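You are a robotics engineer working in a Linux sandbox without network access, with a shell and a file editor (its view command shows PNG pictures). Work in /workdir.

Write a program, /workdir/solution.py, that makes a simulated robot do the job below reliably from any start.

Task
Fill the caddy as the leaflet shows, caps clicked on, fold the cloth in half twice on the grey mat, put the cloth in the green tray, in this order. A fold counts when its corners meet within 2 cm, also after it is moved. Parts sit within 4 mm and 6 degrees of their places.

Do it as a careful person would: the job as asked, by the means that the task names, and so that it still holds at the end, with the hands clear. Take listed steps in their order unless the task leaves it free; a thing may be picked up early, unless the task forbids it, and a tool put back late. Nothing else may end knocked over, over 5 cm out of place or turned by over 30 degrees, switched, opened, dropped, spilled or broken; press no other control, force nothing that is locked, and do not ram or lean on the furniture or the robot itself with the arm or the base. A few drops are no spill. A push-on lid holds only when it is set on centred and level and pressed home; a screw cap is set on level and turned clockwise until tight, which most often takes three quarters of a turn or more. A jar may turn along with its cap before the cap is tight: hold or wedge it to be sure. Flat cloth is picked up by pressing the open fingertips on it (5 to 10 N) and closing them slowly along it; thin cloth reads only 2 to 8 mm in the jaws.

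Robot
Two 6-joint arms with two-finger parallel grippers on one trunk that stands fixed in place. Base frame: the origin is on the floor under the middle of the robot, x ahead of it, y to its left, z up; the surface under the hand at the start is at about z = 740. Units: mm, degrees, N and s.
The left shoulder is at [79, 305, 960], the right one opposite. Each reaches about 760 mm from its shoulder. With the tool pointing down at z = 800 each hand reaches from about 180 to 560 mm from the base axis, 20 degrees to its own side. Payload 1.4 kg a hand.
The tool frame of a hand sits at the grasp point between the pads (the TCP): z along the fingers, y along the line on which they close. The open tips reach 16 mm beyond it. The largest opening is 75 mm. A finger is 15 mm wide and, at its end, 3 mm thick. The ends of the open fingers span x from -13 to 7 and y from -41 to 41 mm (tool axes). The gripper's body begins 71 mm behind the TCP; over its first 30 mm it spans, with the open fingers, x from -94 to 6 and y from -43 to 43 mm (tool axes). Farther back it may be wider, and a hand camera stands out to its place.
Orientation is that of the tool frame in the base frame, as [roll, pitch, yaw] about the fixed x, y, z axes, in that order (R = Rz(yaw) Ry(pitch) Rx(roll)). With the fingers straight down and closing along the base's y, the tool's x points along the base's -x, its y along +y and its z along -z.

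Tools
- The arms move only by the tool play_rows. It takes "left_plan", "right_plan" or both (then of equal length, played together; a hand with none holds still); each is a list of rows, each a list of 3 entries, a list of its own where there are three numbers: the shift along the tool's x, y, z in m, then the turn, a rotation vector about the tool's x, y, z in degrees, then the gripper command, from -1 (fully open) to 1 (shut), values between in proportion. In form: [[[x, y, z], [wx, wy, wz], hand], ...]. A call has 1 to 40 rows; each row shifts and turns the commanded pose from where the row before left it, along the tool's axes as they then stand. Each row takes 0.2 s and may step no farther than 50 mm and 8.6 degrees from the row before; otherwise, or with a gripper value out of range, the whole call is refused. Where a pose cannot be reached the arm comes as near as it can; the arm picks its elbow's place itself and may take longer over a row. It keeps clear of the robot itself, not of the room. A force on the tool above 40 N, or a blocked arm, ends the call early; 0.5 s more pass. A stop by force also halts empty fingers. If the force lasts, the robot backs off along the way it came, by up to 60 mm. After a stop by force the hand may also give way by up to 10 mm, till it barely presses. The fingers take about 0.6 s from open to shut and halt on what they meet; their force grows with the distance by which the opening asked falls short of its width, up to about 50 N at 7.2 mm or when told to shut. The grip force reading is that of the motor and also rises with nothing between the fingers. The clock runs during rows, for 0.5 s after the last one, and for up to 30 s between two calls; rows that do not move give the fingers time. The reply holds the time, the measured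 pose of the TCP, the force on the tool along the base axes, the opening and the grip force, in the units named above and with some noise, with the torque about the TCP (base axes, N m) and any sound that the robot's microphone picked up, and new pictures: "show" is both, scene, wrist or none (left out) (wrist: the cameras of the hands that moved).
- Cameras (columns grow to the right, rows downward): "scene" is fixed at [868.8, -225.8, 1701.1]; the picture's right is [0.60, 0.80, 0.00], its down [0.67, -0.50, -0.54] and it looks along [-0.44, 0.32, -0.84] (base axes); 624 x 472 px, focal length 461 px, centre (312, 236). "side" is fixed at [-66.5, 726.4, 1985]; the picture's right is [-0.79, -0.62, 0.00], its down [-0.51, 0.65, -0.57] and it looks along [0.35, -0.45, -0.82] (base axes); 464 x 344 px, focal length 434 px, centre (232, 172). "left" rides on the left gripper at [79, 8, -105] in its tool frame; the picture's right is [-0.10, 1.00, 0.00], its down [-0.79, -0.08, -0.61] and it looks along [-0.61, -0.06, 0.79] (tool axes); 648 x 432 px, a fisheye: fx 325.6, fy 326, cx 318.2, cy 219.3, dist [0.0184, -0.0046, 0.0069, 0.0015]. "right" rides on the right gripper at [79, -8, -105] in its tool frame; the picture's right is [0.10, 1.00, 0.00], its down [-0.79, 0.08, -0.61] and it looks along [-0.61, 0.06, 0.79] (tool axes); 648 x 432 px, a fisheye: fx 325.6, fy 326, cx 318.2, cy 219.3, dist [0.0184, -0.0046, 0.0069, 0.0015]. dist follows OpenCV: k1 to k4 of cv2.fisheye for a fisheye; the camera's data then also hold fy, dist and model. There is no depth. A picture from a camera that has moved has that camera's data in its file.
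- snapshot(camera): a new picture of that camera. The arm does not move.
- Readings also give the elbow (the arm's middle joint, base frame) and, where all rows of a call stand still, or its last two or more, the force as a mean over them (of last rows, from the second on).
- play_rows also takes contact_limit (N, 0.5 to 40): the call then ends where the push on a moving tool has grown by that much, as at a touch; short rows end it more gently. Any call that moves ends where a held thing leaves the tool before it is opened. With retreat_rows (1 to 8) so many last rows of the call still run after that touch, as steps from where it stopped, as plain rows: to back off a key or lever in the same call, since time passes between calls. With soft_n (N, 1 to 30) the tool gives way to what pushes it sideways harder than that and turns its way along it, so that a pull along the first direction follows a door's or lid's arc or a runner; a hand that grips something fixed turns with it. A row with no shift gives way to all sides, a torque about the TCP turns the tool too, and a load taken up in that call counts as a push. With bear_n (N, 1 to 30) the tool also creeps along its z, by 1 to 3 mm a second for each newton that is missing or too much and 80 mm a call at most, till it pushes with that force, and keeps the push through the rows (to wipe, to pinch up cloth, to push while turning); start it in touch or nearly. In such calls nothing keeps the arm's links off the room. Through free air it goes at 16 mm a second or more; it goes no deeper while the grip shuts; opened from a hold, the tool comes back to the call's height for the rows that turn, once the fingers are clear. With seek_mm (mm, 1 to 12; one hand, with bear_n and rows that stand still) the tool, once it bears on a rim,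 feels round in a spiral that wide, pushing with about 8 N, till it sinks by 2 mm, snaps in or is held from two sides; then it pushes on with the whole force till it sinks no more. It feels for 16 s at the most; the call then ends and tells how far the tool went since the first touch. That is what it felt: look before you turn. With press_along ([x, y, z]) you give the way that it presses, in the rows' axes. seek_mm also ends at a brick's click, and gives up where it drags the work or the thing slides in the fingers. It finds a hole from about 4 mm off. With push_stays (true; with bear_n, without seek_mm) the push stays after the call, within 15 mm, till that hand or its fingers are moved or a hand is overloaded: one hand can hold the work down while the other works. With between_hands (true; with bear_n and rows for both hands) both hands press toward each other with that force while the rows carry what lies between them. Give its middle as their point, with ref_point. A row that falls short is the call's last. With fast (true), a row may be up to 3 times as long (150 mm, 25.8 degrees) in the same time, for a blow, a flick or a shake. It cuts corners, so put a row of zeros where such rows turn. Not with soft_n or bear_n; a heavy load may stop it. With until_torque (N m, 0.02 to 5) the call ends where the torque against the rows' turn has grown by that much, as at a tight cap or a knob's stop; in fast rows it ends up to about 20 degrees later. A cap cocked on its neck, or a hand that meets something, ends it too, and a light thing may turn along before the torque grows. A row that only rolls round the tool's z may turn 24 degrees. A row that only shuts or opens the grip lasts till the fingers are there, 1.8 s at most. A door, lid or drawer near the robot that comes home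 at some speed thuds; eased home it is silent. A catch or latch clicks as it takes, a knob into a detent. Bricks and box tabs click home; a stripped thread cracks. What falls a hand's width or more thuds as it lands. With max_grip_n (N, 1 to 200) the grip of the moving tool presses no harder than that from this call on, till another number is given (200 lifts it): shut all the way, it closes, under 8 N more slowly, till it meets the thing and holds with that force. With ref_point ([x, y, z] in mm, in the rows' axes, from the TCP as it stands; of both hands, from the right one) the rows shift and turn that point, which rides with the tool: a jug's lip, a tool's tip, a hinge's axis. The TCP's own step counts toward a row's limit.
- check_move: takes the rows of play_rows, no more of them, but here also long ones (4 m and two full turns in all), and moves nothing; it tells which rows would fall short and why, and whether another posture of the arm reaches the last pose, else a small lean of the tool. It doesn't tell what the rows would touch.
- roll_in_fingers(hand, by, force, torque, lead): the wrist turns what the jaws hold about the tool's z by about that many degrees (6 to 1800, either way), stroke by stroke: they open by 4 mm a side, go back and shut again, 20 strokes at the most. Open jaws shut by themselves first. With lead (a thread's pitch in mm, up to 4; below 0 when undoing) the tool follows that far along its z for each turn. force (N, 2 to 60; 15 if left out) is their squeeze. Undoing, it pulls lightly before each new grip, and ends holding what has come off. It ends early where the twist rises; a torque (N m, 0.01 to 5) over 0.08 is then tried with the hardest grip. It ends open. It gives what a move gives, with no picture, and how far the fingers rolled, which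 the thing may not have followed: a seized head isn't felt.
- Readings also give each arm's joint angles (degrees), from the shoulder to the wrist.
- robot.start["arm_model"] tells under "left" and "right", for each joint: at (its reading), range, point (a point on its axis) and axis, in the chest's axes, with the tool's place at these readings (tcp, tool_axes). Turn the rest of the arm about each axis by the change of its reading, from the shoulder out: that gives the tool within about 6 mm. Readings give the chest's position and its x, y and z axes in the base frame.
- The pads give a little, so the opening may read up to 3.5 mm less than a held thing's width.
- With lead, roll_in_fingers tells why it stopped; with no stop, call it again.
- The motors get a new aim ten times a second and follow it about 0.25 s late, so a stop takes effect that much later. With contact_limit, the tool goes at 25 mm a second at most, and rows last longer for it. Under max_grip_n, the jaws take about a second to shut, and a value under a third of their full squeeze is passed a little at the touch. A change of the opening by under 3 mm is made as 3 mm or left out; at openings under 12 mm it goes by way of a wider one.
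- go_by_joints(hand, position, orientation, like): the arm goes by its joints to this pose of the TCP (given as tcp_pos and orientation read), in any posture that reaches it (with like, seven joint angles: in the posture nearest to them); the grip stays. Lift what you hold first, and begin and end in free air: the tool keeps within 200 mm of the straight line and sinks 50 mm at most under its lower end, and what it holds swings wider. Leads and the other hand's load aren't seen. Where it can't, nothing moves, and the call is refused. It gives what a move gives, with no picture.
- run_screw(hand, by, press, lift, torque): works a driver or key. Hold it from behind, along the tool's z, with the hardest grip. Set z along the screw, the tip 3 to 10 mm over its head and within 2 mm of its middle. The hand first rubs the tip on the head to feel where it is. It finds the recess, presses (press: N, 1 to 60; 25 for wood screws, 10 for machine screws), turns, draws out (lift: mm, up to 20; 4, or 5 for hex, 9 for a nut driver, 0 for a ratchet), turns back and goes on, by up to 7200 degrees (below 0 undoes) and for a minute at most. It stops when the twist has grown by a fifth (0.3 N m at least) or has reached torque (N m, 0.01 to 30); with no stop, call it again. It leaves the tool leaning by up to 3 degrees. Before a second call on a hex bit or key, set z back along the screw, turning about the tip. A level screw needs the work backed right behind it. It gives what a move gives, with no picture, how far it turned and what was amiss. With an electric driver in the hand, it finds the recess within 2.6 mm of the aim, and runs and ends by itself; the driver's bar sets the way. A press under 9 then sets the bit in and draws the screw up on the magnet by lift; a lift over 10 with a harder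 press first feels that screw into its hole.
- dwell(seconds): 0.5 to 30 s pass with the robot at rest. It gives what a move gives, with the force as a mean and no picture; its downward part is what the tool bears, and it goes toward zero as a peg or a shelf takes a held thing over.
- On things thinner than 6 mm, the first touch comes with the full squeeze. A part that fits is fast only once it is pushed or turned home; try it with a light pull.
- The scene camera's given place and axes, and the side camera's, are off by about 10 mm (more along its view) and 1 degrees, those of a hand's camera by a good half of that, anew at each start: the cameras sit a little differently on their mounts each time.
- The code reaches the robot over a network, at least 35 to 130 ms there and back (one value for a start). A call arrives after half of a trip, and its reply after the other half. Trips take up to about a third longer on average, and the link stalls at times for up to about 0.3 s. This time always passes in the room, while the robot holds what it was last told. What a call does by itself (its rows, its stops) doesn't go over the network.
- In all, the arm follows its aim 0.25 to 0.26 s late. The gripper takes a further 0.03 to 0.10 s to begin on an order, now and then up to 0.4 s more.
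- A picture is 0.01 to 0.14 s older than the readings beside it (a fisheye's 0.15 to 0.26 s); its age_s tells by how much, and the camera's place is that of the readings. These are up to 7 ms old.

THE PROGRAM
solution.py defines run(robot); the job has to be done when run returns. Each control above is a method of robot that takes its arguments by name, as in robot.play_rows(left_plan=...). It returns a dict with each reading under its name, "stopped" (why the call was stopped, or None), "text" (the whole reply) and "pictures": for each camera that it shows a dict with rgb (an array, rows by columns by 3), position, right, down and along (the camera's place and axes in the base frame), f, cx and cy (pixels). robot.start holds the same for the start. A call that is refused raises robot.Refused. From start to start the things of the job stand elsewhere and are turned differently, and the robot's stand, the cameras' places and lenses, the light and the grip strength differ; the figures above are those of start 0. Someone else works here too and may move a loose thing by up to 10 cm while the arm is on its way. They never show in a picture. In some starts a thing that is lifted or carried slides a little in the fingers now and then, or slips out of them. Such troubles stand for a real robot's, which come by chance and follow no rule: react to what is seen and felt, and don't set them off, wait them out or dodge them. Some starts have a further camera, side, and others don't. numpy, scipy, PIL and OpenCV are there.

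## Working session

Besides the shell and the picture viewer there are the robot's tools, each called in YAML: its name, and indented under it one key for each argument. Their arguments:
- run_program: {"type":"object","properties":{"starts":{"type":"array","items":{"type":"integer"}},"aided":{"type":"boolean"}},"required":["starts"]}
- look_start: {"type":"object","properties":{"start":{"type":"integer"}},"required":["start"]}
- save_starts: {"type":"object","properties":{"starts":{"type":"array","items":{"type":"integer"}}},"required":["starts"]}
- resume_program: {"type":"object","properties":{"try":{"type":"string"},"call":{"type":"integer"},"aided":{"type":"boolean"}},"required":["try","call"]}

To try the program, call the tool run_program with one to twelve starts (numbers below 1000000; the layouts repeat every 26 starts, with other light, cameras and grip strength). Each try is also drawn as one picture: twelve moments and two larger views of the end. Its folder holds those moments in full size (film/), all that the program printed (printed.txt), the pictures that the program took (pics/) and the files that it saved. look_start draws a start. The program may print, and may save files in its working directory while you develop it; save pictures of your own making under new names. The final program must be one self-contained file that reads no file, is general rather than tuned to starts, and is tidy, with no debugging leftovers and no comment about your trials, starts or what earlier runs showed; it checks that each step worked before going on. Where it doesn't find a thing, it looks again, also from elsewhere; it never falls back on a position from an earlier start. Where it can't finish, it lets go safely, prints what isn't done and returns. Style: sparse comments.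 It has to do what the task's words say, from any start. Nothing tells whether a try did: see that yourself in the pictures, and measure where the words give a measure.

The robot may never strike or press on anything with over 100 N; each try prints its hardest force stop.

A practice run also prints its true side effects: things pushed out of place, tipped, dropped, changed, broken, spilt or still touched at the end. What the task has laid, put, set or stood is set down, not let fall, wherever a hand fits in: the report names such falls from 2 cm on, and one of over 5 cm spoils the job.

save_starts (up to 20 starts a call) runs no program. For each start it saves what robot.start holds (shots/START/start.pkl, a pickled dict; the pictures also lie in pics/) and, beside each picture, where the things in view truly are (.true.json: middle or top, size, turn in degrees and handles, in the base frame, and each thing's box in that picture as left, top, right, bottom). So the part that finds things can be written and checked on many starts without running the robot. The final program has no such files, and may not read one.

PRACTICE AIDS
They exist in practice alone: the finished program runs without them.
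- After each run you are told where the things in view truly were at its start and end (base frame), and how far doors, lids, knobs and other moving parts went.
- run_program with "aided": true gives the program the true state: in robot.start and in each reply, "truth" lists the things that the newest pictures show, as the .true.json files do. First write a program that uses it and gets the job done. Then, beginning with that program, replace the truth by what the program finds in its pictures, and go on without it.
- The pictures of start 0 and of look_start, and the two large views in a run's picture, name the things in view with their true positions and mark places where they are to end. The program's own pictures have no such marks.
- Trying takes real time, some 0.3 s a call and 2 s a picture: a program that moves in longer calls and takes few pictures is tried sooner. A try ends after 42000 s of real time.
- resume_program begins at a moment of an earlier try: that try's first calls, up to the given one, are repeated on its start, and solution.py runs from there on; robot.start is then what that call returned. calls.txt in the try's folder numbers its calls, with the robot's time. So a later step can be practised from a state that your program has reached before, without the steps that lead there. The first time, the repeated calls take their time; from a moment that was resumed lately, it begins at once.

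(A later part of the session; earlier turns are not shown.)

```bash
cd /workdir && for s in 1011 1013 1015 1005; do echo "== $s"; ./lg.sh 185_start$s 'FOLD_ONCE' 16 200 | fold -w 220; echo; done; ./cv.sh 4 '185_start101[135]/v_*raised*' '185_start101[135]/v_*up-*'
```

```text
== 1011
FOLD_ONCE 92 c3 -16, 143, 1| -10, -8, 8| -12, 2, 10| 297 307 top 16 41.7 75.0 ;checkpoint 92 fold-once;end right 95 c3 -16, 143, 1| -10, -8, 8| -12, 2, 10| 297 307 top 16 41.7 41.0 err 0.1,2.5; pin [16 1] [31 5]; pinch r
ight tilt 9 z -0.4 2.6 -> 1.7 inner slid -1.3 opening 1.2;raised 106 c3 -78, 109, 46| -4, -12,-16| -11, 3, 10| 260 279 top 46 41.7 1.2 ;end right 112 c3 -23, 139, 8| -7, -8, 4| -11, 3, 10| 292 302 top 16 41.7 44.9 err 4.
3,2.4; pin [23 -6] [33 -3]; pinch right tilt 10 z -1.3 2.2 -> 0.9 inner slid -1.8 opening 2.3;raised 119 c3 -88, 102, 34| -1, 2, 12| -10, 3, 10| 270 272 top 48 41.7 2.3 ; blue 0.00 21; inset -33 17 excess 4;laid6 123 c3 
-69,-130, 11| -32, 33, 21| -12, 2, 13| -32, 33, 10| SPREAD 51 xy 46 top 33 41.7 2.3 ;@c3 laid f-45,11 t-46,11;@c3 open f-42,11 t-33,16;@c3 iron f-18,4 t-14,3;@c3 up f-22,43 t-20,17 v-6;

== 1013
FOLD_ONCE 68 c3 -17, 142, 1| -6, -9, 2| -10, 0, 10| 298 307 top 14 74.8 75.1 ;checkpoint 68 fold-once;end left 71 c3 -17, 142, 1| -6, -9, 2| -10, 0, 10| 298 307 top 14 40.8 75.1 err 1.3,0.0; pin [25 1] [35 4]; pinch left
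 tilt 10 z 0.0 2.9 -> 2.1 inner slid 0.1 opening 1.7;raised 82 c3 -20, 136, 1| -55, -44, 43| -6, 3, 10| 257 300 top 44 1.4 75.1 ;end left 88 c3 -20, 136, 1| -7, -6, 15| -6, 3, 10| 291 300 top 16 45.2 75.1 err 2.7,2.4; pi
n [28 2] [34 1]; pinch left tilt 10 z -0.0 2.9 -> 1.8 inner slid -0.8 opening 3.1;raised 96 c3 -79, 90, 36| 6, -9, 18| -1, 12, 10| 240 260 top 54 3.1 75.1 ; blue 0.00 21; inset -27 27 excess 4;laid26 100 c3 -72,-130, 15|
 -30, 52, 30| 1, 15, 11| -36, 34, 14| SPREAD 67 xy 60 top 38 3.4 75.1 ;@c3 laid f-50,14 t-49,15;@c3 open f-50,10 t-35,21;@c3 iron f-27,7 t-16,24;@c3 up f-17,39 t-16,27 v1;

== 1015
FOLD_ONCE 120 c3 -12, 134, 1| -10, -6, 2| -11, 5, 10| 297 308 top 14 42.4 74.7 ;checkpoint 120 fold-once;end right 122 c3 -12, 134, 1| -10, -6, 2| -11, 5, 10| 297 308 top 14 42.4 40.7 err 1.6,-0.7; pin [25 7] [35 4]; pin
ch right tilt 21 z -1.0 2.3 -> 0.7 inner slid -1.0 opening 1.7;raised 133 c3 -63, 80, 43| 9, -7, 7| -5, 11, 10| 242 263 top 54 42.4 1.7 ;end right 139 c3 -17, 128, 6| -1, 1, 4| -5, 11, 10| 292 302 top 13 42.4 44.6 err 3.
8,3.5; pin [34 2] [34 1]; pinch right tilt 18 z -1.4 1.8 -> 0.9 inner slid 2.6 opening 2.9;raised 146 c3 -73, 75, 36| 4, -5, 18| -3, 14, 10| 242 260 top 54 42.4 2.9 ; blue 0.00 21; inset -26 34 excess 4;laid9 150 c3 -46,
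-140, 11| -39, 37, 28| -3, 14, 10| -42, 31, 10| SPREAD 61 xy 54 top 36 42.4 2.9 ;@c3 laid f-52,10 t-52,11;@c3 open f-49,11 t-45,21;@c3 iron f-19,4 t-13,3;@c3 up f-21,43 t-18,18 v0;

== 1005
FOLD_ONCE 77 c3 -14, 158, 1| -12, -10, 10| -15, 1, 1| 297 308 top 28 75.0 75.0 ;checkpoint 77 fold-once;end left 80 c3 -14, 158, 1| -12, -10, 10| -15, 1, 1| 297 308 top 28 41.0 75.0 err 2.0,0.5; pin [19 1] [34 2]; pinch 
left tilt 10 z -0.8 2.2 -> 1.8 inner slid -0.3 opening 1.7;raised 91 c3 -26, 148, 17| -49, -37, 20| -14, 3, 2| 258 298 top 37 1.5 75.0 ;end left 97 c3 -23, 150, 15| -5, -3, 5| -14, 3, 2| 295 300 top 28 45.0 75.0 err 9.8,
2.3; pin [26 1] [32 6]; pinch left tilt 9 z -0.4 2.2 -> 1.5 inner slid 1.7 opening 3.2;raised 106 c3 -70, 96, 53| -1, -1, 1| -14, 3, 2| 248 253 top 54 2.9 75.0 ; blue 0.00 21; inset -25 31 excess 4;laid24 110 c3 -69,-106
, 30| -29, 49, 31| -13, 5, 2| -33, 45, 29| SPREAD 65 xy 57 top 47 2.9 75.0 ;@c3 laid f-50,14 t-55,30;@c3 open f-52,9 t-17,18;@c3 iron f-23,5 t-9,4;@c3 up f-22,41 t-9,6 v-8;
```

View /workdir/tmp/a.png

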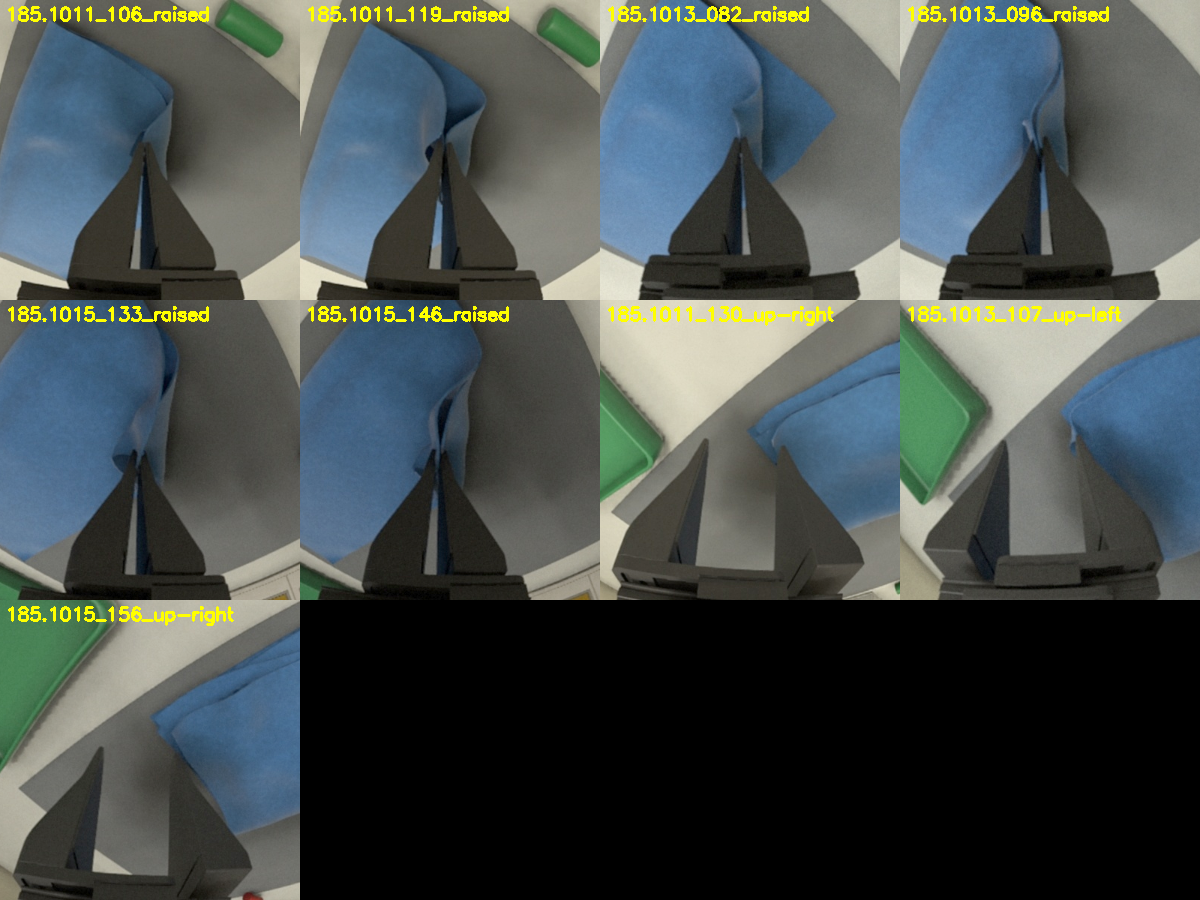

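```bash
cd /workdir && cat > t165.py <<'E'
import glob,re,sys,numpy as np
rows=[]
for d in sorted(sum([glob.glob(f'runs/{p}_start*') for p in sys.argv[1:]],[])):
    try: L=[re.sub(r' +',' ',l).strip() for l in open(d+'/out.txt',errors='ignore')]
    except: continue
    i=[k for k,l in enumerate(L) if l.startswith('FOLD_ONCE')]
    if not i: continue
    L=L[i[0]:]; P=lambda l:[np.array(p.split(','),float) for p in l.split('|')[1:4] if p.count(',')==2]
    f2=[l for l in L if l.startswith('FOLD_AGAIN')]; end=[l for l in L if 'SPREAD' in l]
    S=lambda l:'%s/%s'%re.search(r'SPREAD (\d+) xy (\d+)',l).groups() if 'SPREAD' in l else 'X'
    n=0
    for k,l in enumerate(L):
        if l.startswith('raised'):
            n+=1
            e=[x for x in L[:k] if x.startswith('end ')][-1]; pin=[x for x in L[:k] if x.startswith('pin [')][-1]; pc=[x for x in L[:k] if x.startswith('pinch')][-1].split()
            pn=list(map(int,re.findall(r'-?\d+',pin)))
            z3=int(e.split('|')[0].split(',')[-1]); r=P(l)[0]
            last=not any(x.startswith('raised') for x in L[k+1:])
            kind='ok' if np.abs(r).max()<=5 else 'c3left' if r[0]<-20 else 'c0left' if r[2]<-9 or r[0]>20 else 'c3down' if r[2]>9 else 'skew'
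            rows.append((n,kind,d[5:].replace('_start','.'),P(e)[0].astype(int).tolist(),z3,pn,pc[1][0]+pc[3],pc[5],pc[6],pc[8],'sl',pc[11],'op',pc[13],l.split()[-2 if pc[1]=='left' else -1],r.astype(int).tolist(),(S(f2[0])+' '+S(end[-1])) if f2 and last and end else ''))
from collections import Counter
print(sorted(Counter((r[0],r[1]) for r in rows).items()))
for r in sorted(rows,key=lambda r:r[:2]):
    if r[0]>1 or r[1]!='ok': print(*[str(x).replace(', ',',') for x in r])
ok=[r for r in rows if r[:2]==(1,'ok')]
np.set_printoptions(precision=1,suppress=True)
print(np.percentile([r[3]+r[5]+[float(x) for x in (r[7],r[8],r[9],r[11],r[13],r[14])] for r in ok],[0,10,50,90,100],axis=0))
E
python3 t165.py '16[3-9]' '17?' '18?'
```

```text
[((1, 'c0left'), 1), ((1, 'c3down'), 12), ((1, 'c3left'), 21), ((1, 'ok'), 64), ((1, 'skew'), 16), ((2, 'c0left'), 1), ((2, 'c3down'), 6), ((2, 'ok'), 12), ((2, 'skew'), 5)]
1 c0left 185.1011 [-10,-8,8] 1 [16,1,31,5] r9 -0.4 2.6 1.7 sl -1.3 op 1.2 1.2 [-4,-12,-16] 
1 c3down 163.53 [-7,-5,2] 1 [22,10,32,7] r24 -0.7 2.1 1.3 sl 1.7 op 2.8 2.8 [7,-5,14] 24/18 30/23
1 c3down 163.59 [2,2,2] 1 [32,3,29,3] r14 1.6 4.5 2.5 sl 1.2 op 1.9 1.9 [-2,5,10] 17/17 18/18
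1 c3down 164.49 [-6,1,2] 1 [32,6,35,0] l10 -0.8 2.0 1.1 sl -0.1 op 2.8 2.8 [1,-1,12] 27/26 34/32
1 c3down 164.68 [-5,-5,9] 1 [24,1,31,1] r7 -0.6 2.1 1.2 sl 1.0 op 2.8 2.8 [5,-7,13] 12/10 7/5
1 c3down 165.44 [-2,-5,2] 1 [31,-5,37,-3] l14 0.1 3.3 1.0 sl 2.9 op 3.9 3.4 [5,-8,18] 19/13 16/7
1 c3down 171.1004 [1,-3,4] 1 [34,-2,34,1] r7 -1.2 1.9 1.5 sl -0.7 op 3.1 3.1 [-4,6,15] 17/9 13/6
1 c3down 178.1011 [-10,-7,8] 1 [25,2,37,3] r11 -1.5 2.0 0.6 sl 0.2 op 2.3 2.3 [-5,9,18] 17/10 19/15
1 c3down 178.1012 [-8,-8,8] 1 [26,3,37,6] r13 -1.2 2.2 -1.7 sl 4.4 op 2.5 2.3 [-4,5,17] 17/11 15/6
1 c3down 181.94 [-6,-10,10] 1 [25,-3,34,2] r9 -1.5 1.7 1.0 sl 4.1 op 3.4 3.4 [-4,4,18] 17/11 28/27
1 c3down 181.98 [2,-2,13] 1 [29,-1,34,6] l10 -0.5 2.3 1.9 sl 0.7 op 2.2 2.2 [4,-6,14] 15/15 14/12
1 c3down 182.122 [-1,-11,2] 1 [29,-10,38,-4] l14 -0.0 3.1 -0.7 sl 5.5 op 3.0 3.0 [1,-3,11] 14/14 10/9
1 c3down 182.125 [1,-5,4] 1 [28,-2,35,3] l10 -0.5 2.5 1.7 sl 0.9 op 3.4 3.4 [9,-10,17] 52/48 39/36
1 c3left 163.55 [-9,-10,10] 1 [21,2,34,4] l10 -0.2 2.6 2.3 sl -1.5 op 1.6 1.6 [-43,-37,27] 
1 c3left 163.58 [-12,-9,10] 1 [21,5,34,3] l10 -0.5 2.5 2.0 sl -1.8 op 1.9 1.9 [-42,-35,28] 
1 c3left 165.1025 [-11,-6,8] 1 [22,6,33,4] l10 0.3 3.4 2.0 sl -1.8 op 1.7 1.7 [-45,-36,27] 
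1 c3left 165.38 [-7,-7,2] 1 [25,1,35,3] l10 -1.6 1.6 1.3 sl -1.1 op 1.7 1.7 [-48,-32,31] 
1 c3left 165.49 [-8,-9,9] 1 [26,-2,35,3] r12 -1.4 1.7 1.6 sl 3.4 op 1.6 1.4 [-62,-27,31] 
1 c3left 165.59 [-5,-9,2] 1 [24,-1,34,2] l10 -0.4 2.5 1.6 sl -2.0 op 1.9 1.5 [-41,-38,30] 
1 c3left 165.73 [-10,-9,2] 1 [21,2,34,2] l9 -1.1 1.8 1.6 sl -1.4 op 1.7 1.6 [-47,-39,25] 
1 c3left 166.80 [-13,-7,9] 1 [21,5,34,2] l10 -0.2 2.8 2.4 sl -2.2 op 1.7 1.7 [-47,-32,27] 
1 c3left 166.82 [-8,-8,2] 1 [25,1,36,2] l10 -0.6 2.6 1.9 sl -2.8 op 1.7 1.7 [-45,-41,27] 
1 c3left 166.84 [-12,-10,2] 1 [19,4,34,4] l10 -0.3 2.8 1.7 sl 0.6 op 1.8 1.8 [-60,-41,36] 
1 c3left 166.85 [-7,-8,11] 1 [24,1,34,5] l10 -0.6 2.5 1.6 sl 0.7 op 1.5 1.5 [-55,-47,43] 
1 c3left 166.87 [-10,-10,10] 1 [22,3,33,5] l10 -0.6 2.4 2.0 sl -0.4 op 1.8 1.4 [-47,-33,26] 
1 c3left 171.1001 [-10,-11,7] 1 [19,3,33,3] l10 -0.0 3.1 2.7 sl -2.1 op 1.6 1.6 [-43,-37,26] 
1 c3left 178.1014 [-6,-10,2] 1 [23,1,34,4] l10 -0.3 2.9 2.0 sl -1.0 op 1.6 1.6 [-41,-39,29] 
1 c3left 181.96 [-7,-9,2] 1 [22,0,34,2] l14 -1.1 2.0 -0.1 sl 3.9 op 1.0 0.8 [-41,-37,34] 
1 c3left 182.127 [-10,-4,2] 1 [23,3,35,1] r10 -0.9 2.4 1.3 sl -1.2 op 1.6 1.6 [-58,-23,28] 
1 c3left 183.1007 [-3,-10,2] 1 [23,-2,33,4] l10 -1.4 1.7 1.2 sl -1.3 op 1.6 1.5 [-40,-40,30] 
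1 c3left 183.1013 [-9,-7,2] 1 [22,4,34,3] l10 -0.3 2.7 2.2 sl -0.5 op 1.7 1.7 [-46,-36,27] 
1 c3left 184.1018 [-5,-10,2] 1 [23,1,34,5] l10 -0.2 2.8 1.9 sl -0.9 op 1.6 1.6 [-42,-41,31] 
1 c3left 185.1005 [-12,-10,10] 1 [19,1,34,2] l10 -0.8 2.2 1.8 sl -0.3 op 1.7 1.5 [-49,-37,20] 
1 c3left 185.1013 [-6,-9,2] 1 [25,1,35,4] l10 0.0 2.9 2.1 sl 0.1 op 1.7 1.4 [-55,-44,43] 
1 skew 163.54 [-8,1,15] 1 [23,5,35,2] l10 0.1 3.2 2.7 sl -1.2 op 1.9 1.9 [0,-1,7] 55/55 38/38
1 skew 163.57 [-1,-3,2] 1 [32,0,35,3] r11 -1.3 2.1 1.5 sl 2.8 op 2.2 2.2 [6,-7,6] 20/19 23/13
1 skew 163.72 [-6,-4,5] 1 [20,2,30,3] r11 1.2 3.9 1.9 sl 0.7 op 2.6 2.6 [-4,8,9] 9/9 14/7
1 skew 165.27 [1,-2,1] 1 [32,0,33,1] r16 -0.4 2.7 1.5 sl 1.1 op 2.1 2.1 [9,-7,5] 20/20 27/25
1 skew 165.48 [-2,-10,3] 1 [24,2,35,5] r21 -0.5 2.4 0.9 sl -1.6 op 2.7 2.7 [10,-6,4] 14/10 20/18
1 skew 166.79 [-1,-7,2] 1 [28,2,34,5] r21 -1.0 2.2 0.9 sl 0.0 op 2.6 2.6 [9,-6,7] 10/9 16/13
1 skew 171.1000 [-7,-6,2] 1 [27,4,37,4] l10 -1.2 1.8 0.8 sl -0.4 op 3.6 2.4 [4,-5,6] 16/16 5/4
1 skew 171.1002 [-6,-7,2] 1 [24,8,34,5] r27 0.1 3.4 1.2 sl -0.1 op 2.7 2.4 [1,-1,6] 11/11 9/7
1 skew 171.1010 [-2,-12,10] 1 [25,1,36,5] r24 -0.8 2.5 0.5 sl 0.4 op 2.5 2.5 [10,-7,4] 15/14 31/30
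1 skew 182.128 [-4,-5,3] 1 [32,2,38,2] r19 -1.0 2.6 1.7 sl -3.5 op 2.1 2.1 [8,-6,7] 20/10 19/9
1 skew 183.1010 [-6,-8,2] 1 [28,2,38,2] r21 -1.8 1.8 0.4 sl -1.6 op 2.1 2.1 [8,-6,4] 11/10 11/10
1 skew 183.1011 [-12,-7,8] 1 [22,4,36,5] r12 -0.6 2.4 1.1 sl 6.2 op 3.2 3.2 [-3,4,9] 15/11 15/11
1 skew 183.1012 [-9,-5,3] 1 [20,2,32,2] r10 -0.5 2.5 2.4 sl 3.0 op 0.0 0.0 [-10,-8,2] 
1 skew 184.1015 [-8,-6,2] 1 [25,6,33,3] r21 -0.9 2.3 0.8 sl -1.4 op 2.5 2.5 [7,-7,8] 21/20 16/14
1 skew 184.1019 [3,-2,5] 1 [33,1,35,5] r11 -0.7 2.9 1.2 sl 2.0 op 2.8 2.8 [8,-8,7] 12/10 11/9
1 skew 185.1015 [-10,-6,2] 1 [25,7,35,4] r21 -1.0 2.3 0.7 sl -1.0 op 1.7 1.7 [9,-7,7] 
2 c0left 183.1012 [-10,-8,2] 1 [21,4,33,3] r10 -0.4 2.8 1.9 sl 2.4 op 1.7 1.7 [-2,-3,-11] 
2 c3down 163.55 [0,2,6] 11 [30,0,29,3] l10 -0.3 2.6 1.7 sl -1.9 op 2.8 2.8 [4,-5,10] 21/20 109/106
2 c3down 166.85 [-5,-10,14] 1 [27,-1,34,3] l10 -0.6 2.3 1.5 sl 2.4 op 2.7 2.7 [5,-7,13] 17/11 25/20
2 c3down 182.127 [-2,7,6] 12 [30,6,28,2] r20 -1.5 2.2 1.3 sl 0.7 op 1.6 1.6 [10,8,14] 17/17 15/10
2 c3down 185.1011 [-7,-8,4] 8 [23,-6,33,-3] r10 -1.3 2.2 0.9 sl -1.8 op 2.3 2.3 [-1,2,12] 24/17 16/13
2 c3down 185.1013 [-7,-6,15] 1 [28,2,34,1] l10 -0.0 2.9 1.8 sl -0.8 op 3.1 3.1 [6,-9,18] 32/23 27/22
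2 c3down 185.1015 [-1,1,4] 6 [34,2,34,1] r18 -1.4 1.8 0.9 sl 2.6 op 2.9 2.9 [4,-5,18] 26/18 249/248
2 ok 163.58 [-4,-2,6] 11 [26,0,28,3] l10 -0.5 2.5 1.4 sl 1.3 op 3.3 3.0 [1,-4,2] 7/6 16/5
2 ok 165.1025 [-6,-2,7] 11 [26,4,29,4] l10 0.2 3.2 1.6 sl 0.4 op 2.3 2.3 [2,-4,2] 9/9 9/6
2 ok 165.49 [0,-3,-1] 14 [32,-4,34,-2] r12 -0.7 3.6 1.8 sl 5.5 op 3.0 2.8 [-2,3,5] 18/17 15/13
2 ok 165.73 [-7,-3,7] 10 [27,3,30,2] l10 -0.7 2.4 1.4 sl 1.4 op 2.4 2.4 [1,-3,5] 15/15 11/11
2 ok 166.80 [-10,-1,7] 10 [22,8,27,4] l10 -0.0 3.0 2.3 sl -1.5 op 1.9 1.9 [-2,2,3] 15/15 15/12
2 ok 166.82 [-3,-6,0] 12 [25,1,31,4] l11 -0.4 2.6 1.2 sl 1.2 op 3.9 3.1 [1,-2,3] 10/7 6/4
2 ok 166.84 [-15,-8,16] 1 [22,4,34,1] l10 -0.1 3.0 2.0 sl 0.3 op 2.5 2.5 [-1,1,-1] 12/12 54/54
2 ok 166.87 [-8,-2,6] 11 [24,3,28,2] l10 -0.5 2.5 1.8 sl 0.7 op 2.2 2.2 [-1,1,3] 26/15 17/16
2 ok 171.1001 [-5,-4,6] 11 [26,1,30,4] l10 -0.0 2.9 1.7 sl 0.7 op 3.1 3.1 [2,-3,2] 12/11 9/9
2 ok 178.1014 [-2,-5,6] 11 [26,2,28,6] l10 -0.4 2.6 1.7 sl 1.6 op 2.8 2.8 [2,-4,1] 12/7 6/5
2 ok 183.1013 [-7,-3,7] 9 [26,2,31,4] l10 -0.3 2.5 1.7 sl 0.0 op 3.1 3.1 [1,-3,4] 8/7 8/7
2 ok 185.1005 [-5,-3,5] 15 [26,1,32,6] l9 -0.4 2.2 1.5 sl 1.7 op 3.2 2.9 [-1,-1,1] 15/15 15/14
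2 skew 165.38 [-1,-1,3] 11 [30,0,32,1] l11 -1.1 2.3 1.3 sl 1.1 op 2.9 2.9 [3,-7,8] 10/9 35/35
2 skew 165.59 [-1,-5,5] 11 [28,-1,29,5] l10 -0.6 2.2 1.6 sl 1.8 op 2.6 2.2 [5,-6,2] 13/12 8/7
2 skew 181.96 [-1,-8,3] 10 [26,-7,30,0] l14 0.2 3.2 1.7 sl 1.5 op 2.6 2.6 [4,-7,3] 9/8 19/16
2 skew 183.1007 [0,-5,4] 11 [28,0,30,4] l10 -1.3 1.9 1.0 sl 2.8 op 2.4 2.4 [5,-7,4] 9/7 9/7
2 skew 184.1018 [-1,-4,5] 10 [26,2,31,3] l12 -0.6 2.5 1.6 sl -0.5 op 2.7 2.7 [-2,1,9] 10/6 11/8
[[-11.  -13.    2.   20.   -6.   32.   -2.   -1.5   1.5   0.7  -1.9   1.9
    1.9]
 [-10.  -10.    2.   21.   -2.   34.    1.   -1.    2.    1.2  -1.3   2.1
    2.1]
 [ -7.5  -8.    2.5  24.    1.   35.    3.   -0.3   2.6   1.8   0.    2.5
    2.3]
 [ -5.3  -6.   10.   26.7   3.7  36.    4.    0.    3.    2.2   2.1   3.
    2.8]
 [  1.   -3.   12.   32.    7.   40.    7.    1.9   4.7   4.2   4.4   3.4
    2.9]]
```

```bash
cd /workdir && cat >> t165.py <<'E'
print('-----')
for h in 'lr':
    R=[r for r in rows if r[0]==1 and r[6][0]==h]
    for small in (0,1):
        Q=sorted([(r[5][2]+float(r[11]),r[1],r[16].split()[-1].split('/')[0] if r[16] else '') for r in R if (r[5][2]-r[5][0]<9)==small])
        print(h,'inset<9' if small else 'inset>=9',' '.join('%.0f%s%s'%(q[0],{'ok':'.','c3left':'L','c3down':'D','skew':'s','c0left':'T'}[q[1]],'!' if q[2] and (q[2]=='X' or int(q[2])>=20) else '') for q in Q))
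E
python3 t165.py '1[4-8]?' | sed -n '1p;/-----/,$p'; grep -h "^raised" runs/18[3-5]_*/out.txt | tr -s ' ' | cut -d'|' -f1,2 | awk '{print $6,$7,$8,$9}' | tr '\n' ';'
```

```text
42| 1, -2, 1;42| -1, -1, 1;43| -1, 0, 0;43| -0, -1, 2;12| -40, -40, 30;49| 5, -7, 4;37| 4, -5, 5;42| 0, -2, 1;48| 8, -6, 4;33| -3, 4, 9;1| -10, -8, 2;46| -2, -3,-11 ;12| -46, -36, 27;50| 1, -3, 4;41| 1, -2, 0;45| 7, -7, 8;42| -1, 1, 0;43| 0, -2, 0;13| -42, -41, 31;47| -2, 1, 9;47| 8, -8, 7;41| 1, -2, 2;39| 0, -1, 3;43| 1, -2, -1;40| -0, -1, 1;43| 0, -1, -2;42| 0, 0, -1;42| 2, -4, 0;42| 1, -2, 0;17| -49, -37, 20;53| -1, -1, 1;43| 0, -2, -1;41| 1, -2, 0;46| -4, -12,-16 ;34| -1, 2, 12;1| -55, -44, 43;36| 6, -9, 18;43| 9, -7, 7;36| 4, -5, 18;37| 1, -1, 1;38| 0, -1, 1;40| 0, -1, 0;41| 0, 0, 1;Traceback (most recent call last):
  File "/workdir/t165.py", line 15, in <module>
    e=[x for x in L[:k] if x.startswith('end ')][-1]; pin=[x for x in L[:k] if x.startswith('pin [')][-1]; pc=[x for x in L[:k] if x.startswith('pinch')][-1].split()
                                                          ~~~~~~~~~~~~~~~~~~~~~~~~~~~~~~~~~~~~~~~~~~~^^^^
IndexError: list index out of range
```

```bash
cd /workdir && sed -i "s/        if l.startswith('raised'):/        if l.startswith('raised') and any(x.startswith('pin [') for x in L[:k]):/" t165.py && python3 t165.py '1[4-8]?' | sed -n '1p;/-----/,$p' | fold -w 220
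```

```text
[((1, 'c0left'), 1), ((1, 'c3down'), 26), ((1, 'c3left'), 32), ((1, 'ok'), 88), ((1, 'skew'), 22), ((2, 'c0left'), 2), ((2, 'c3down'), 8), ((2, 'c3left'), 2), ((2, 'ok'), 12), ((2, 'skew'), 10), ((3, 'c3down'), 1), ((3, 
'c3left'), 1)]
-----
l inset>=9 21. 28L 30L 31L 31L 31L 31.! 31L 31. 32L 32.! 32L 32L 32L 32L 33L 33L 33. 33. 33L 33L 33. 33D 33L 33. 33.! 33.! 33.! 33. 34L 34. 34. 34L 34L 34. 34s! 34L 34. 34. 34. 34. 34. 34. 34.! 34. 34L 34. 34.! 34. 35L 3
5L 35. 35. 35. 35. 35. 35.! 35.! 35. 35. 35L 35. 35. 35. 35. 35. 35. 35D! 35. 35.! 35L 35. 35. 35.! 35. 35.! 35. 35. 36.! 36. 36. 36s 36.! 36. 36D! 36. 36. 36. 36. 36. 36. 36s 37s 37. 37. 37. 37.! 37. 37D! 37. 38. 38s 38
L 38. 38. 39D! 39D! 40. 44D
l inset<9 21s 28D 30L 30. 32.! 33. 33D! 33D! 33. 33. 34. 34D! 34D! 34D 34. 34s! 35D 35.! 35D! 35D! 36D! 37L 37. 40D
r inset>=9 30T 31s 33s! 34D! 34L 34s 34s 35s 36. 36.! 36. 36s 36s! 37. 37D 38D! 38L 38.! 40D 41. 41D 42s
r inset<9 30D 31s! 32s 32D 33D 34s 34s! 34s 36. 37s 37L 37. 38s! 39L
```

```bash
cd /workdir; ls dev; grep -n "steps" dev/*.py | head
```

```text
ax.py
bo.py
cd1.py
cd2.py
cdbg.py
cgo.py
cl.py
cl1.py
cl10.py
cl11.py
cl12.py
cl13.py
cl14.py
cl2.py
cl3.py
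cl4.py
cl5.py
cl6.py
cl7.py
cl8.py
cl9.py
cm.py
ctl1.py
dbg.py
f2.py
fallback134.txt
fallback179.txt
fl.py
full.py
go.py
le.py
ls.py
np.py
old10_cloth.txt
old11_cloth.txt
old12_cloth.txt
old12_pinch.txt
old13_c_arm.txt
old13_f_things.txt
old13_i_plan.txt
old13_j_hands.txt
old13_k_caddy.txt
old13_l_pinch.txt
old13_m_cloth.txt
old14_f_things.txt
old14_g_motion.txt
old14_i_plan.txt
old14_j_hands.txt
old14_l_pinch.txt
old14_m_cloth.txt
old15_g_motion.txt
old15_l_pinch.txt
old15_m_cloth.txt
old16_l_pinch.txt
old16_m_cloth.txt
old17_l_pinch.txt
old17_m_cloth.txt
old18_l_pinch.txt
old18_m_cloth.txt
old19_l_pinch.txt
old19_m_cloth.txt
old20_a_kin.txt
old20_b_shapes.txt
old20_c_arm.txt
old20_d_view.txt
old20_e_calib.txt
old20_f_things.txt
old20_g_motion.txt
old20_h_survey.txt
old20_i_plan.txt
old20_j_hands.txt
old20_k_caddy.txt
old20_l_pinch.txt
old20_m_cloth.txt
old20_n_run.txt
old21_d_view.txt
old21_f_things.txt
old21_i_plan.txt
old21_j_hands.txt
old21_k_caddy.txt
old21_l_pinch.txt
old21_m_cloth.txt
old22_h_survey.txt
old22_j_hands.txt
old22_k_caddy.txt
old22_l_pinch.txt
old22_m_cloth.txt
old23_a_kin.txt
old23_b_shapes.txt
old23_c_arm.txt
old23_d_view.txt
old23_e_calib.txt
old23_f_things.txt
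old23_g_motion.txt
old23_h_survey.txt
old23_i_plan.txt
old23_j_hands.txt
old23_k_caddy.txt
old23_l_pinch.txt
old23_m_cloth.txt
old23_n_run.txt
old2_l_pinch.txt
old2_m_cloth.txt
old3_l_pinch.txt
old3_m_cloth.txt
old4_l_pinch.txt
old4_m_cloth.txt
old5_l.txt
old5_m.txt
old6_cloth.txt
old6_pinch.txt
old7_cloth.txt
old7_pinch.txt
old8_cloth.txt
old8_pinch.txt
old9_cloth.txt
old_m_cloth.txt
ph.py
probe.py
pw.py
rec.py
sc.py
sl.py
sl2.py
sm.py
sp.py
st1.py
st2.py
st3.py
st4.py
surv.py
survey1.py
tw.py
wk.py
dev/cgo.py:15:        for k, name in enumerate(K('steps', ['fold_once', 'fold_again', 'stow'])):
dev/full.py:6:        for k, name in enumerate(K('steps', ['survey', 'fill', 'fold_once', 'fold_again', 'stow'])):
```

```bash
cd /workdir && cat > t166.py <<'E'
import glob,re,sys,numpy as np
rows=[]
for d in sorted(sum([glob.glob(f'runs/{p}_start*') for p in sys.argv[1:]],[])):
    try: L=[re.sub(r' +',' ',l).strip() for l in open(d+'/out.txt',errors='ignore')]
    except: continue
    G=lambda t:[l for l in L if l.startswith(t)]
    g,f,s,dn,e=G('gripped'),G('freed'),G('stack'),G('down'),G('STOW')
    if not g or not f or not s or 'SPREAD' not in s[0]: continue
    def uv(l):
        if 'SPREAD' not in l: return 'LOST S999'
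        P=[np.array(p.split(','),float) for p in l.split('|')[1:4]];m=re.search(r'SPREAD (\d+) xy (\d+)',l)
        return '|'.join('%d,%d,%d'%(round((p[0]-p[1])*.707),round((p[0]+p[1])*.707),p[2]) for p in P)+' S'+m[1]
    S=lambda l:int(uv(l).split('S')[-1])
    m=re.search(r'err (\S+),(\S+)',s[-1]);u=(float(m[1])-float(m[2]))*.707;v=(float(m[1])+float(m[2]))*.707
    pc=G('pinch')[-1].split()
    rows.append((S(s[0]),S(e[-1]) if e else 999,d[5:].replace('_start','.'),len(s),uv(s[0]),'e%.0f,%.0f'%(u,v),'t'+pc[3],'op',g[-1].split()[-1],dn[-1].split()[-1],'G',uv(g[-1]),'F',uv(f[-1]),'p' if G('patted') else '-','E',uv(e[-1]) if e else '-'))
print(len(rows),'F2<20:',sum(r[0]<20 for r in rows),'of them end<20',sum(r[0]<20 and r[1]<20 for r in rows),'; F2>=20 and end<20',sum(r[0]>=20 and r[1]<20 for r in rows))
for r in sorted(rows):
    if r[0]<20 and r[1]>=18: print(*r[2:])
print(sorted((float(r[8]),r[1]) for r in rows if float(r[8])>2.9))
E
python3 t166.py '16[3-6]' 171 178 '18?'
```

```text
97 F2<20: 78 of them end<20 62 ; F2>=20 and end<20 6
164.76 2 8,3,4|3,-4,2|5,4,5 S10 e-8,-7 t26 op 6.3 6.3 G 6,3,9|-2,2,1|1,5,9 S11 F 5,11,1|-4,13,-9|-1,14,-1 S17 p E 6,14,-1|3,18,-3|1,23,-3 S23
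165.38 3 -2,2,3|-2,5,2|-6,6,5 S10 e-3,-3 t27 op 4.1 3.8 G -2,2,6|-6,2,1|-9,4,6 S12 F 1,-1,3|-7,3,-1|-5,1,5 S9 p E -
166.84 1 -11,0,5|-4,-7,7|-7,4,7 S12 e2,2 t26 op 1.8 1.8 G -13,-1,3|-4,1,1|-12,2,3 S13 F -53,-9,2|-1,-7,3|-52,-4,2 S54 - E -53,-9,2|-1,-7,3|-52,-4,2 S54
178.1017 1 6,3,6|5,-6,6|-4,3,9 S13 e3,-0 t26 op 2.9 2.7 G 4,-1,16|3,-1,0|-8,-1,21 S24 F 11,-4,11|4,-7,-4|-1,3,8 S17 p E 16,1,4|-2,-13,-10|6,11,-1 S28
171.1009 1 1,3,3|2,-9,3|-4,3,7 S14 e2,-1 t26 op 2.7 2.7 G 3,-1,6|1,-1,-4|-4,0,10 S15 F 6,-3,11|0,-6,-6|-2,1,12 S19 p E 10,0,10|4,-13,3|5,2,12 S18
163.67 1 -1,-1,6|1,-6,6|-2,8,9 S14 e5,0 t26 op 2.1 1.9 G -3,0,2|1,-1,1|-3,0,3 S4 F -4,5,16|1,5,13|-3,11,14 S18 - E -5,5,16|-1,4,13|-4,11,15 S19
165.48 1 4,-9,10|0,-4,7|-2,-5,10 S14 e2,1 t32 op 2.3 2.2 G -5,-1,20|0,0,1|-8,-1,22 S23 F 2,-5,16|-1,-1,9|-2,-1,18 S18 p E 13,-13,7|9,-13,5|9,-9,9 S20
171.1008 1 6,-4,4|-4,6,2|-5,-1,9 S14 e3,1 t27 op 2.2 2.2 G 12,-1,9|-2,1,4|1,1,10 S15 F 11,-6,14|0,-1,2|4,0,15 S19 p E 16,-11,7|1,-2,2|8,1,7 S20
185.1001 1 -2,8,5|1,-6,9|-6,4,10 S14 e2,1 t26 op 2.2 2.2 G -5,-1,26|2,-1,1|-28,-1,34 S44 F -6,0,18|2,-6,-7|-18,4,24 S38 p E 5,-12,5|12,-19,-1|-5,-15,11 S23
164.51 1 8,-5,0|-4,2,2|-3,0,9 S15 e2,1 t26 op 3.1 3.1 G 8,0,11|-3,1,1|-4,1,18 S19 F 11,-6,18|-1,0,7|1,2,11 S22 - E 13,-10,11|-1,-1,2|6,0,19 S20
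164.69 1 -4,-5,4|-7,10,6|-7,4,12 S15 e1,0 t26 op 2.5 2.2 G -8,1,1|-16,3,8|-8,0,15 S18 F -4,3,1|-16,11,7|-8,7,17 S20 p E 2,-8,-2|-8,8,1|-2,8,4 S20
185.1023 1 6,1,0|-6,10,2|-2,5,9 S15 e-3,-0 t26 op 3.2 2.2 G 8,-1,13|-6,1,1|2,1,13 S18 F 8,-3,17|-4,4,2|4,4,10 S20 - E 8,-6,14|-4,5,1|4,4,7 S21
171.1010 1 8,-11,4|2,-4,4|-3,-4,6 S15 e2,1 t25 op 3.1 3.1 G 6,0,14|3,0,2|-6,0,12 S15 F 7,-10,13|1,-8,-2|-1,0,13 S17 p E 25,-18,9|1,-21,0|8,-13,10 S31
163.61 1 0,-3,5|5,-9,6|-6,1,7 S15 e6,-0 t26 op 2.5 2.5 G -3,0,22|-1,-1,1|-18,1,26 S32 F -4,-1,25|-4,-5,1|-19,9,24 S32 p E -1,-7,3|5,-16,1|-16,13,13 S38
184.1020 1 6,-6,3|-6,-6,2|4,4,9 S16 e3,0 t26 op 3.0 2.7 G 1,1,1|-13,7,2|3,0,3 S17 F LOST S999 - E -
163.59 1 5,-5,0|-5,9,2|0,4,6 S17 e4,0 t26 op 3.3 3.3 G 6,-1,6|-8,1,1|-2,1,2 S16 F 9,2,15|-6,7,5|1,10,7 S19 - E 11,-1,4|-6,4,2|6,5,3 S18
178.1011 1 5,4,4|0,-1,3|-5,2,16 S17 e2,2 t26 op 2.9 2.7 G 4,-1,5|0,0,1|1,0,6 S6 F 7,-10,9|4,-10,3|0,-6,19 S20 p E 10,-11,3|8,-12,1|4,-10,16 S19
166.85 1 -1,2,4|-4,-4,4|-5,6,15 S17 e2,1 t27 op 2.7 2.7 G 0,0,6|-6,0,1|-22,2,21 S30 F 1,1,9|-4,0,4|-16,13,20 S28 p E 2,2,7|-2,-1,5|-18,6,17 S25
182.127 1 -3,-3,5|-3,14,6|-13,5,6 S17 e-2,2 t26 op 2.0 2.0 G -18,1,20|-1,0,2|-24,0,17 S29 F -12,-2,18|-1,-1,10|-18,13,8 S23 - E -
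164.1025 1 -6,0,2|-13,-13,2|-6,1,3 S19 e1,6 t26 op 2.1 2.0 G -5,-1,2|-12,-11,1|-6,-1,5 S16 F -4,0,1|-12,-19,-10|-4,1,1 S24 - E -5,-2,1|-13,-20,-4|-5,2,1 S24
[(3.0, 8), (3.0, 11), (3.0, 12), (3.0, 16), (3.0, 21), (3.0, 34), (3.0, 999), (3.1, 9), (3.1, 10), (3.1, 10), (3.1, 14), (3.1, 20), (3.1, 22), (3.1, 31), (3.2, 13), (3.2, 17), (3.2, 21), (3.2, 21), (3.3, 18), (3.3, 23), (3.4, 27), (3.8, 38), (4.1, 999), (4.4, 33), (5.1, 249), (6.3, 23)]
```

```bash
cd /workdir && cat >> t166.py <<'E'
print('-----')
D=[]
for r in rows:
    P=np.array([p.split(',') for p in r[4].split()[0].split('|')],float)
    F=int(r[13].split('S')[-1]); D.append((*P.ravel(),r[1] if r[1]<999 or F==999 else F,F,int(r[11].split('S')[-1])))
D=np.array(D); D=D[np.abs(D[:,[1,4,7]]).max(1)<16]
def show(name,x,edges):
    print(name,' '.join('[%g,%g) n%d bad%d med%.0f G%.0f;'%(a,b,m.sum(),(D[m,9]>=19).sum(),np.median(D[m,9]),np.median(D[m,11])) for a,b in zip(edges,edges[1:]) for m in [(x>=a)&(x<b)] if m.any()))
show('c0u',D[:,0],[-20,-6,-3,0,3,6,9,30]);show('c1u',D[:,3],[-20,-7,-5,-3,-1,1,30]);show('c3u',D[:,6],[-30,-12,-8,-6,-4,-2,0,30]);show('c3z',D[:,8],[0,6,8,10,12,40])
show('|c0v-c1v|',np.abs(D[:,1]-D[:,4]),[0,4,8,12,16,40]);show('c1v',D[:,4],[-20,-7,-3,2,7,20])
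m=(D[:,0]<4)&(D[:,3]<0)&(D[:,8]<13);print(m.sum(),sorted(zip(D[m,6].astype(int).tolist(),D[m,9].astype(int).tolist())))
E
python3 t166.py '16[3-6]' 171 178 '18?' | sed -n '/-----/,$p' | fold -w 220
```

```text
-----
c0u [-20,-6) n4 bad1 med15 G14; [-6,-3) n19 bad2 med10 G8; [-3,0) n24 bad5 med11 G7; [0,3) n16 bad3 med12 G10; [3,6) n16 bad5 med16 G15; [6,9) n12 bad10 med22 G18; [9,30) n3 bad2 med109 G24;
c1u [-20,-7) n7 bad1 med13 G11; [-7,-5) n9 bad5 med20 G18; [-5,-3) n24 bad7 med10 G10; [-3,-1) n20 bad2 med12 G8; [-1,1) n14 bad3 med12 G7; [1,30) n20 bad10 med18 G15;
c3u [-30,-12) n3 bad2 med23 G29; [-12,-8) n4 bad3 med24 G24; [-8,-6) n7 bad3 med17 G15; [-6,-4) n24 bad7 med13 G10; [-4,-2) n31 bad8 med11 G10; [-2,0) n16 bad3 med12 G7; [0,30) n9 bad2 med16 G11;
c3z [0,6) n8 bad2 med10 G14; [6,8) n22 bad6 med15 G14; [8,10) n36 bad9 med12 G8; [10,12) n11 bad3 med10 G8; [12,40) n17 bad8 med18 G20;
|c0v-c1v| [0,4) n18 bad2 med10 G8; [4,8) n30 bad10 med14 G10; [8,12) n26 bad6 med11 G10; [12,16) n12 bad5 med18 G17; [16,40) n8 bad5 med21 G23;
c1v [-20,-7) n11 bad2 med10 G11; [-7,-3) n27 bad10 med14 G10; [-3,2) n28 bad4 med11 G8; [2,7) n13 bad2 med15 G12; [7,20) n15 bad10 med21 G20;
45 [(-13, 23), (-9, 11), (-8, 15), (-7, 8), (-7, 20), (-7, 54), (-6, 6), (-6, 6), (-6, 9), (-6, 9), (-6, 9), (-6, 14), (-6, 24), (-5, 7), (-5, 9), (-5, 12), (-5, 13), (-5, 14), (-5, 15), (-4, 7), (-4, 8), (-4, 9), (-4, 9
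), (-4, 9), (-4, 10), (-4, 10), (-4, 10), (-4, 10), (-4, 14), (-4, 15), (-4, 21), (-3, 5), (-3, 7), (-3, 7), (-3, 8), (-3, 11), (-2, 8), (-2, 9), (-2, 10), (-2, 11), (-1, 8), (-1, 10), (-1, 12), (-1, 13), (2, 16)]
```

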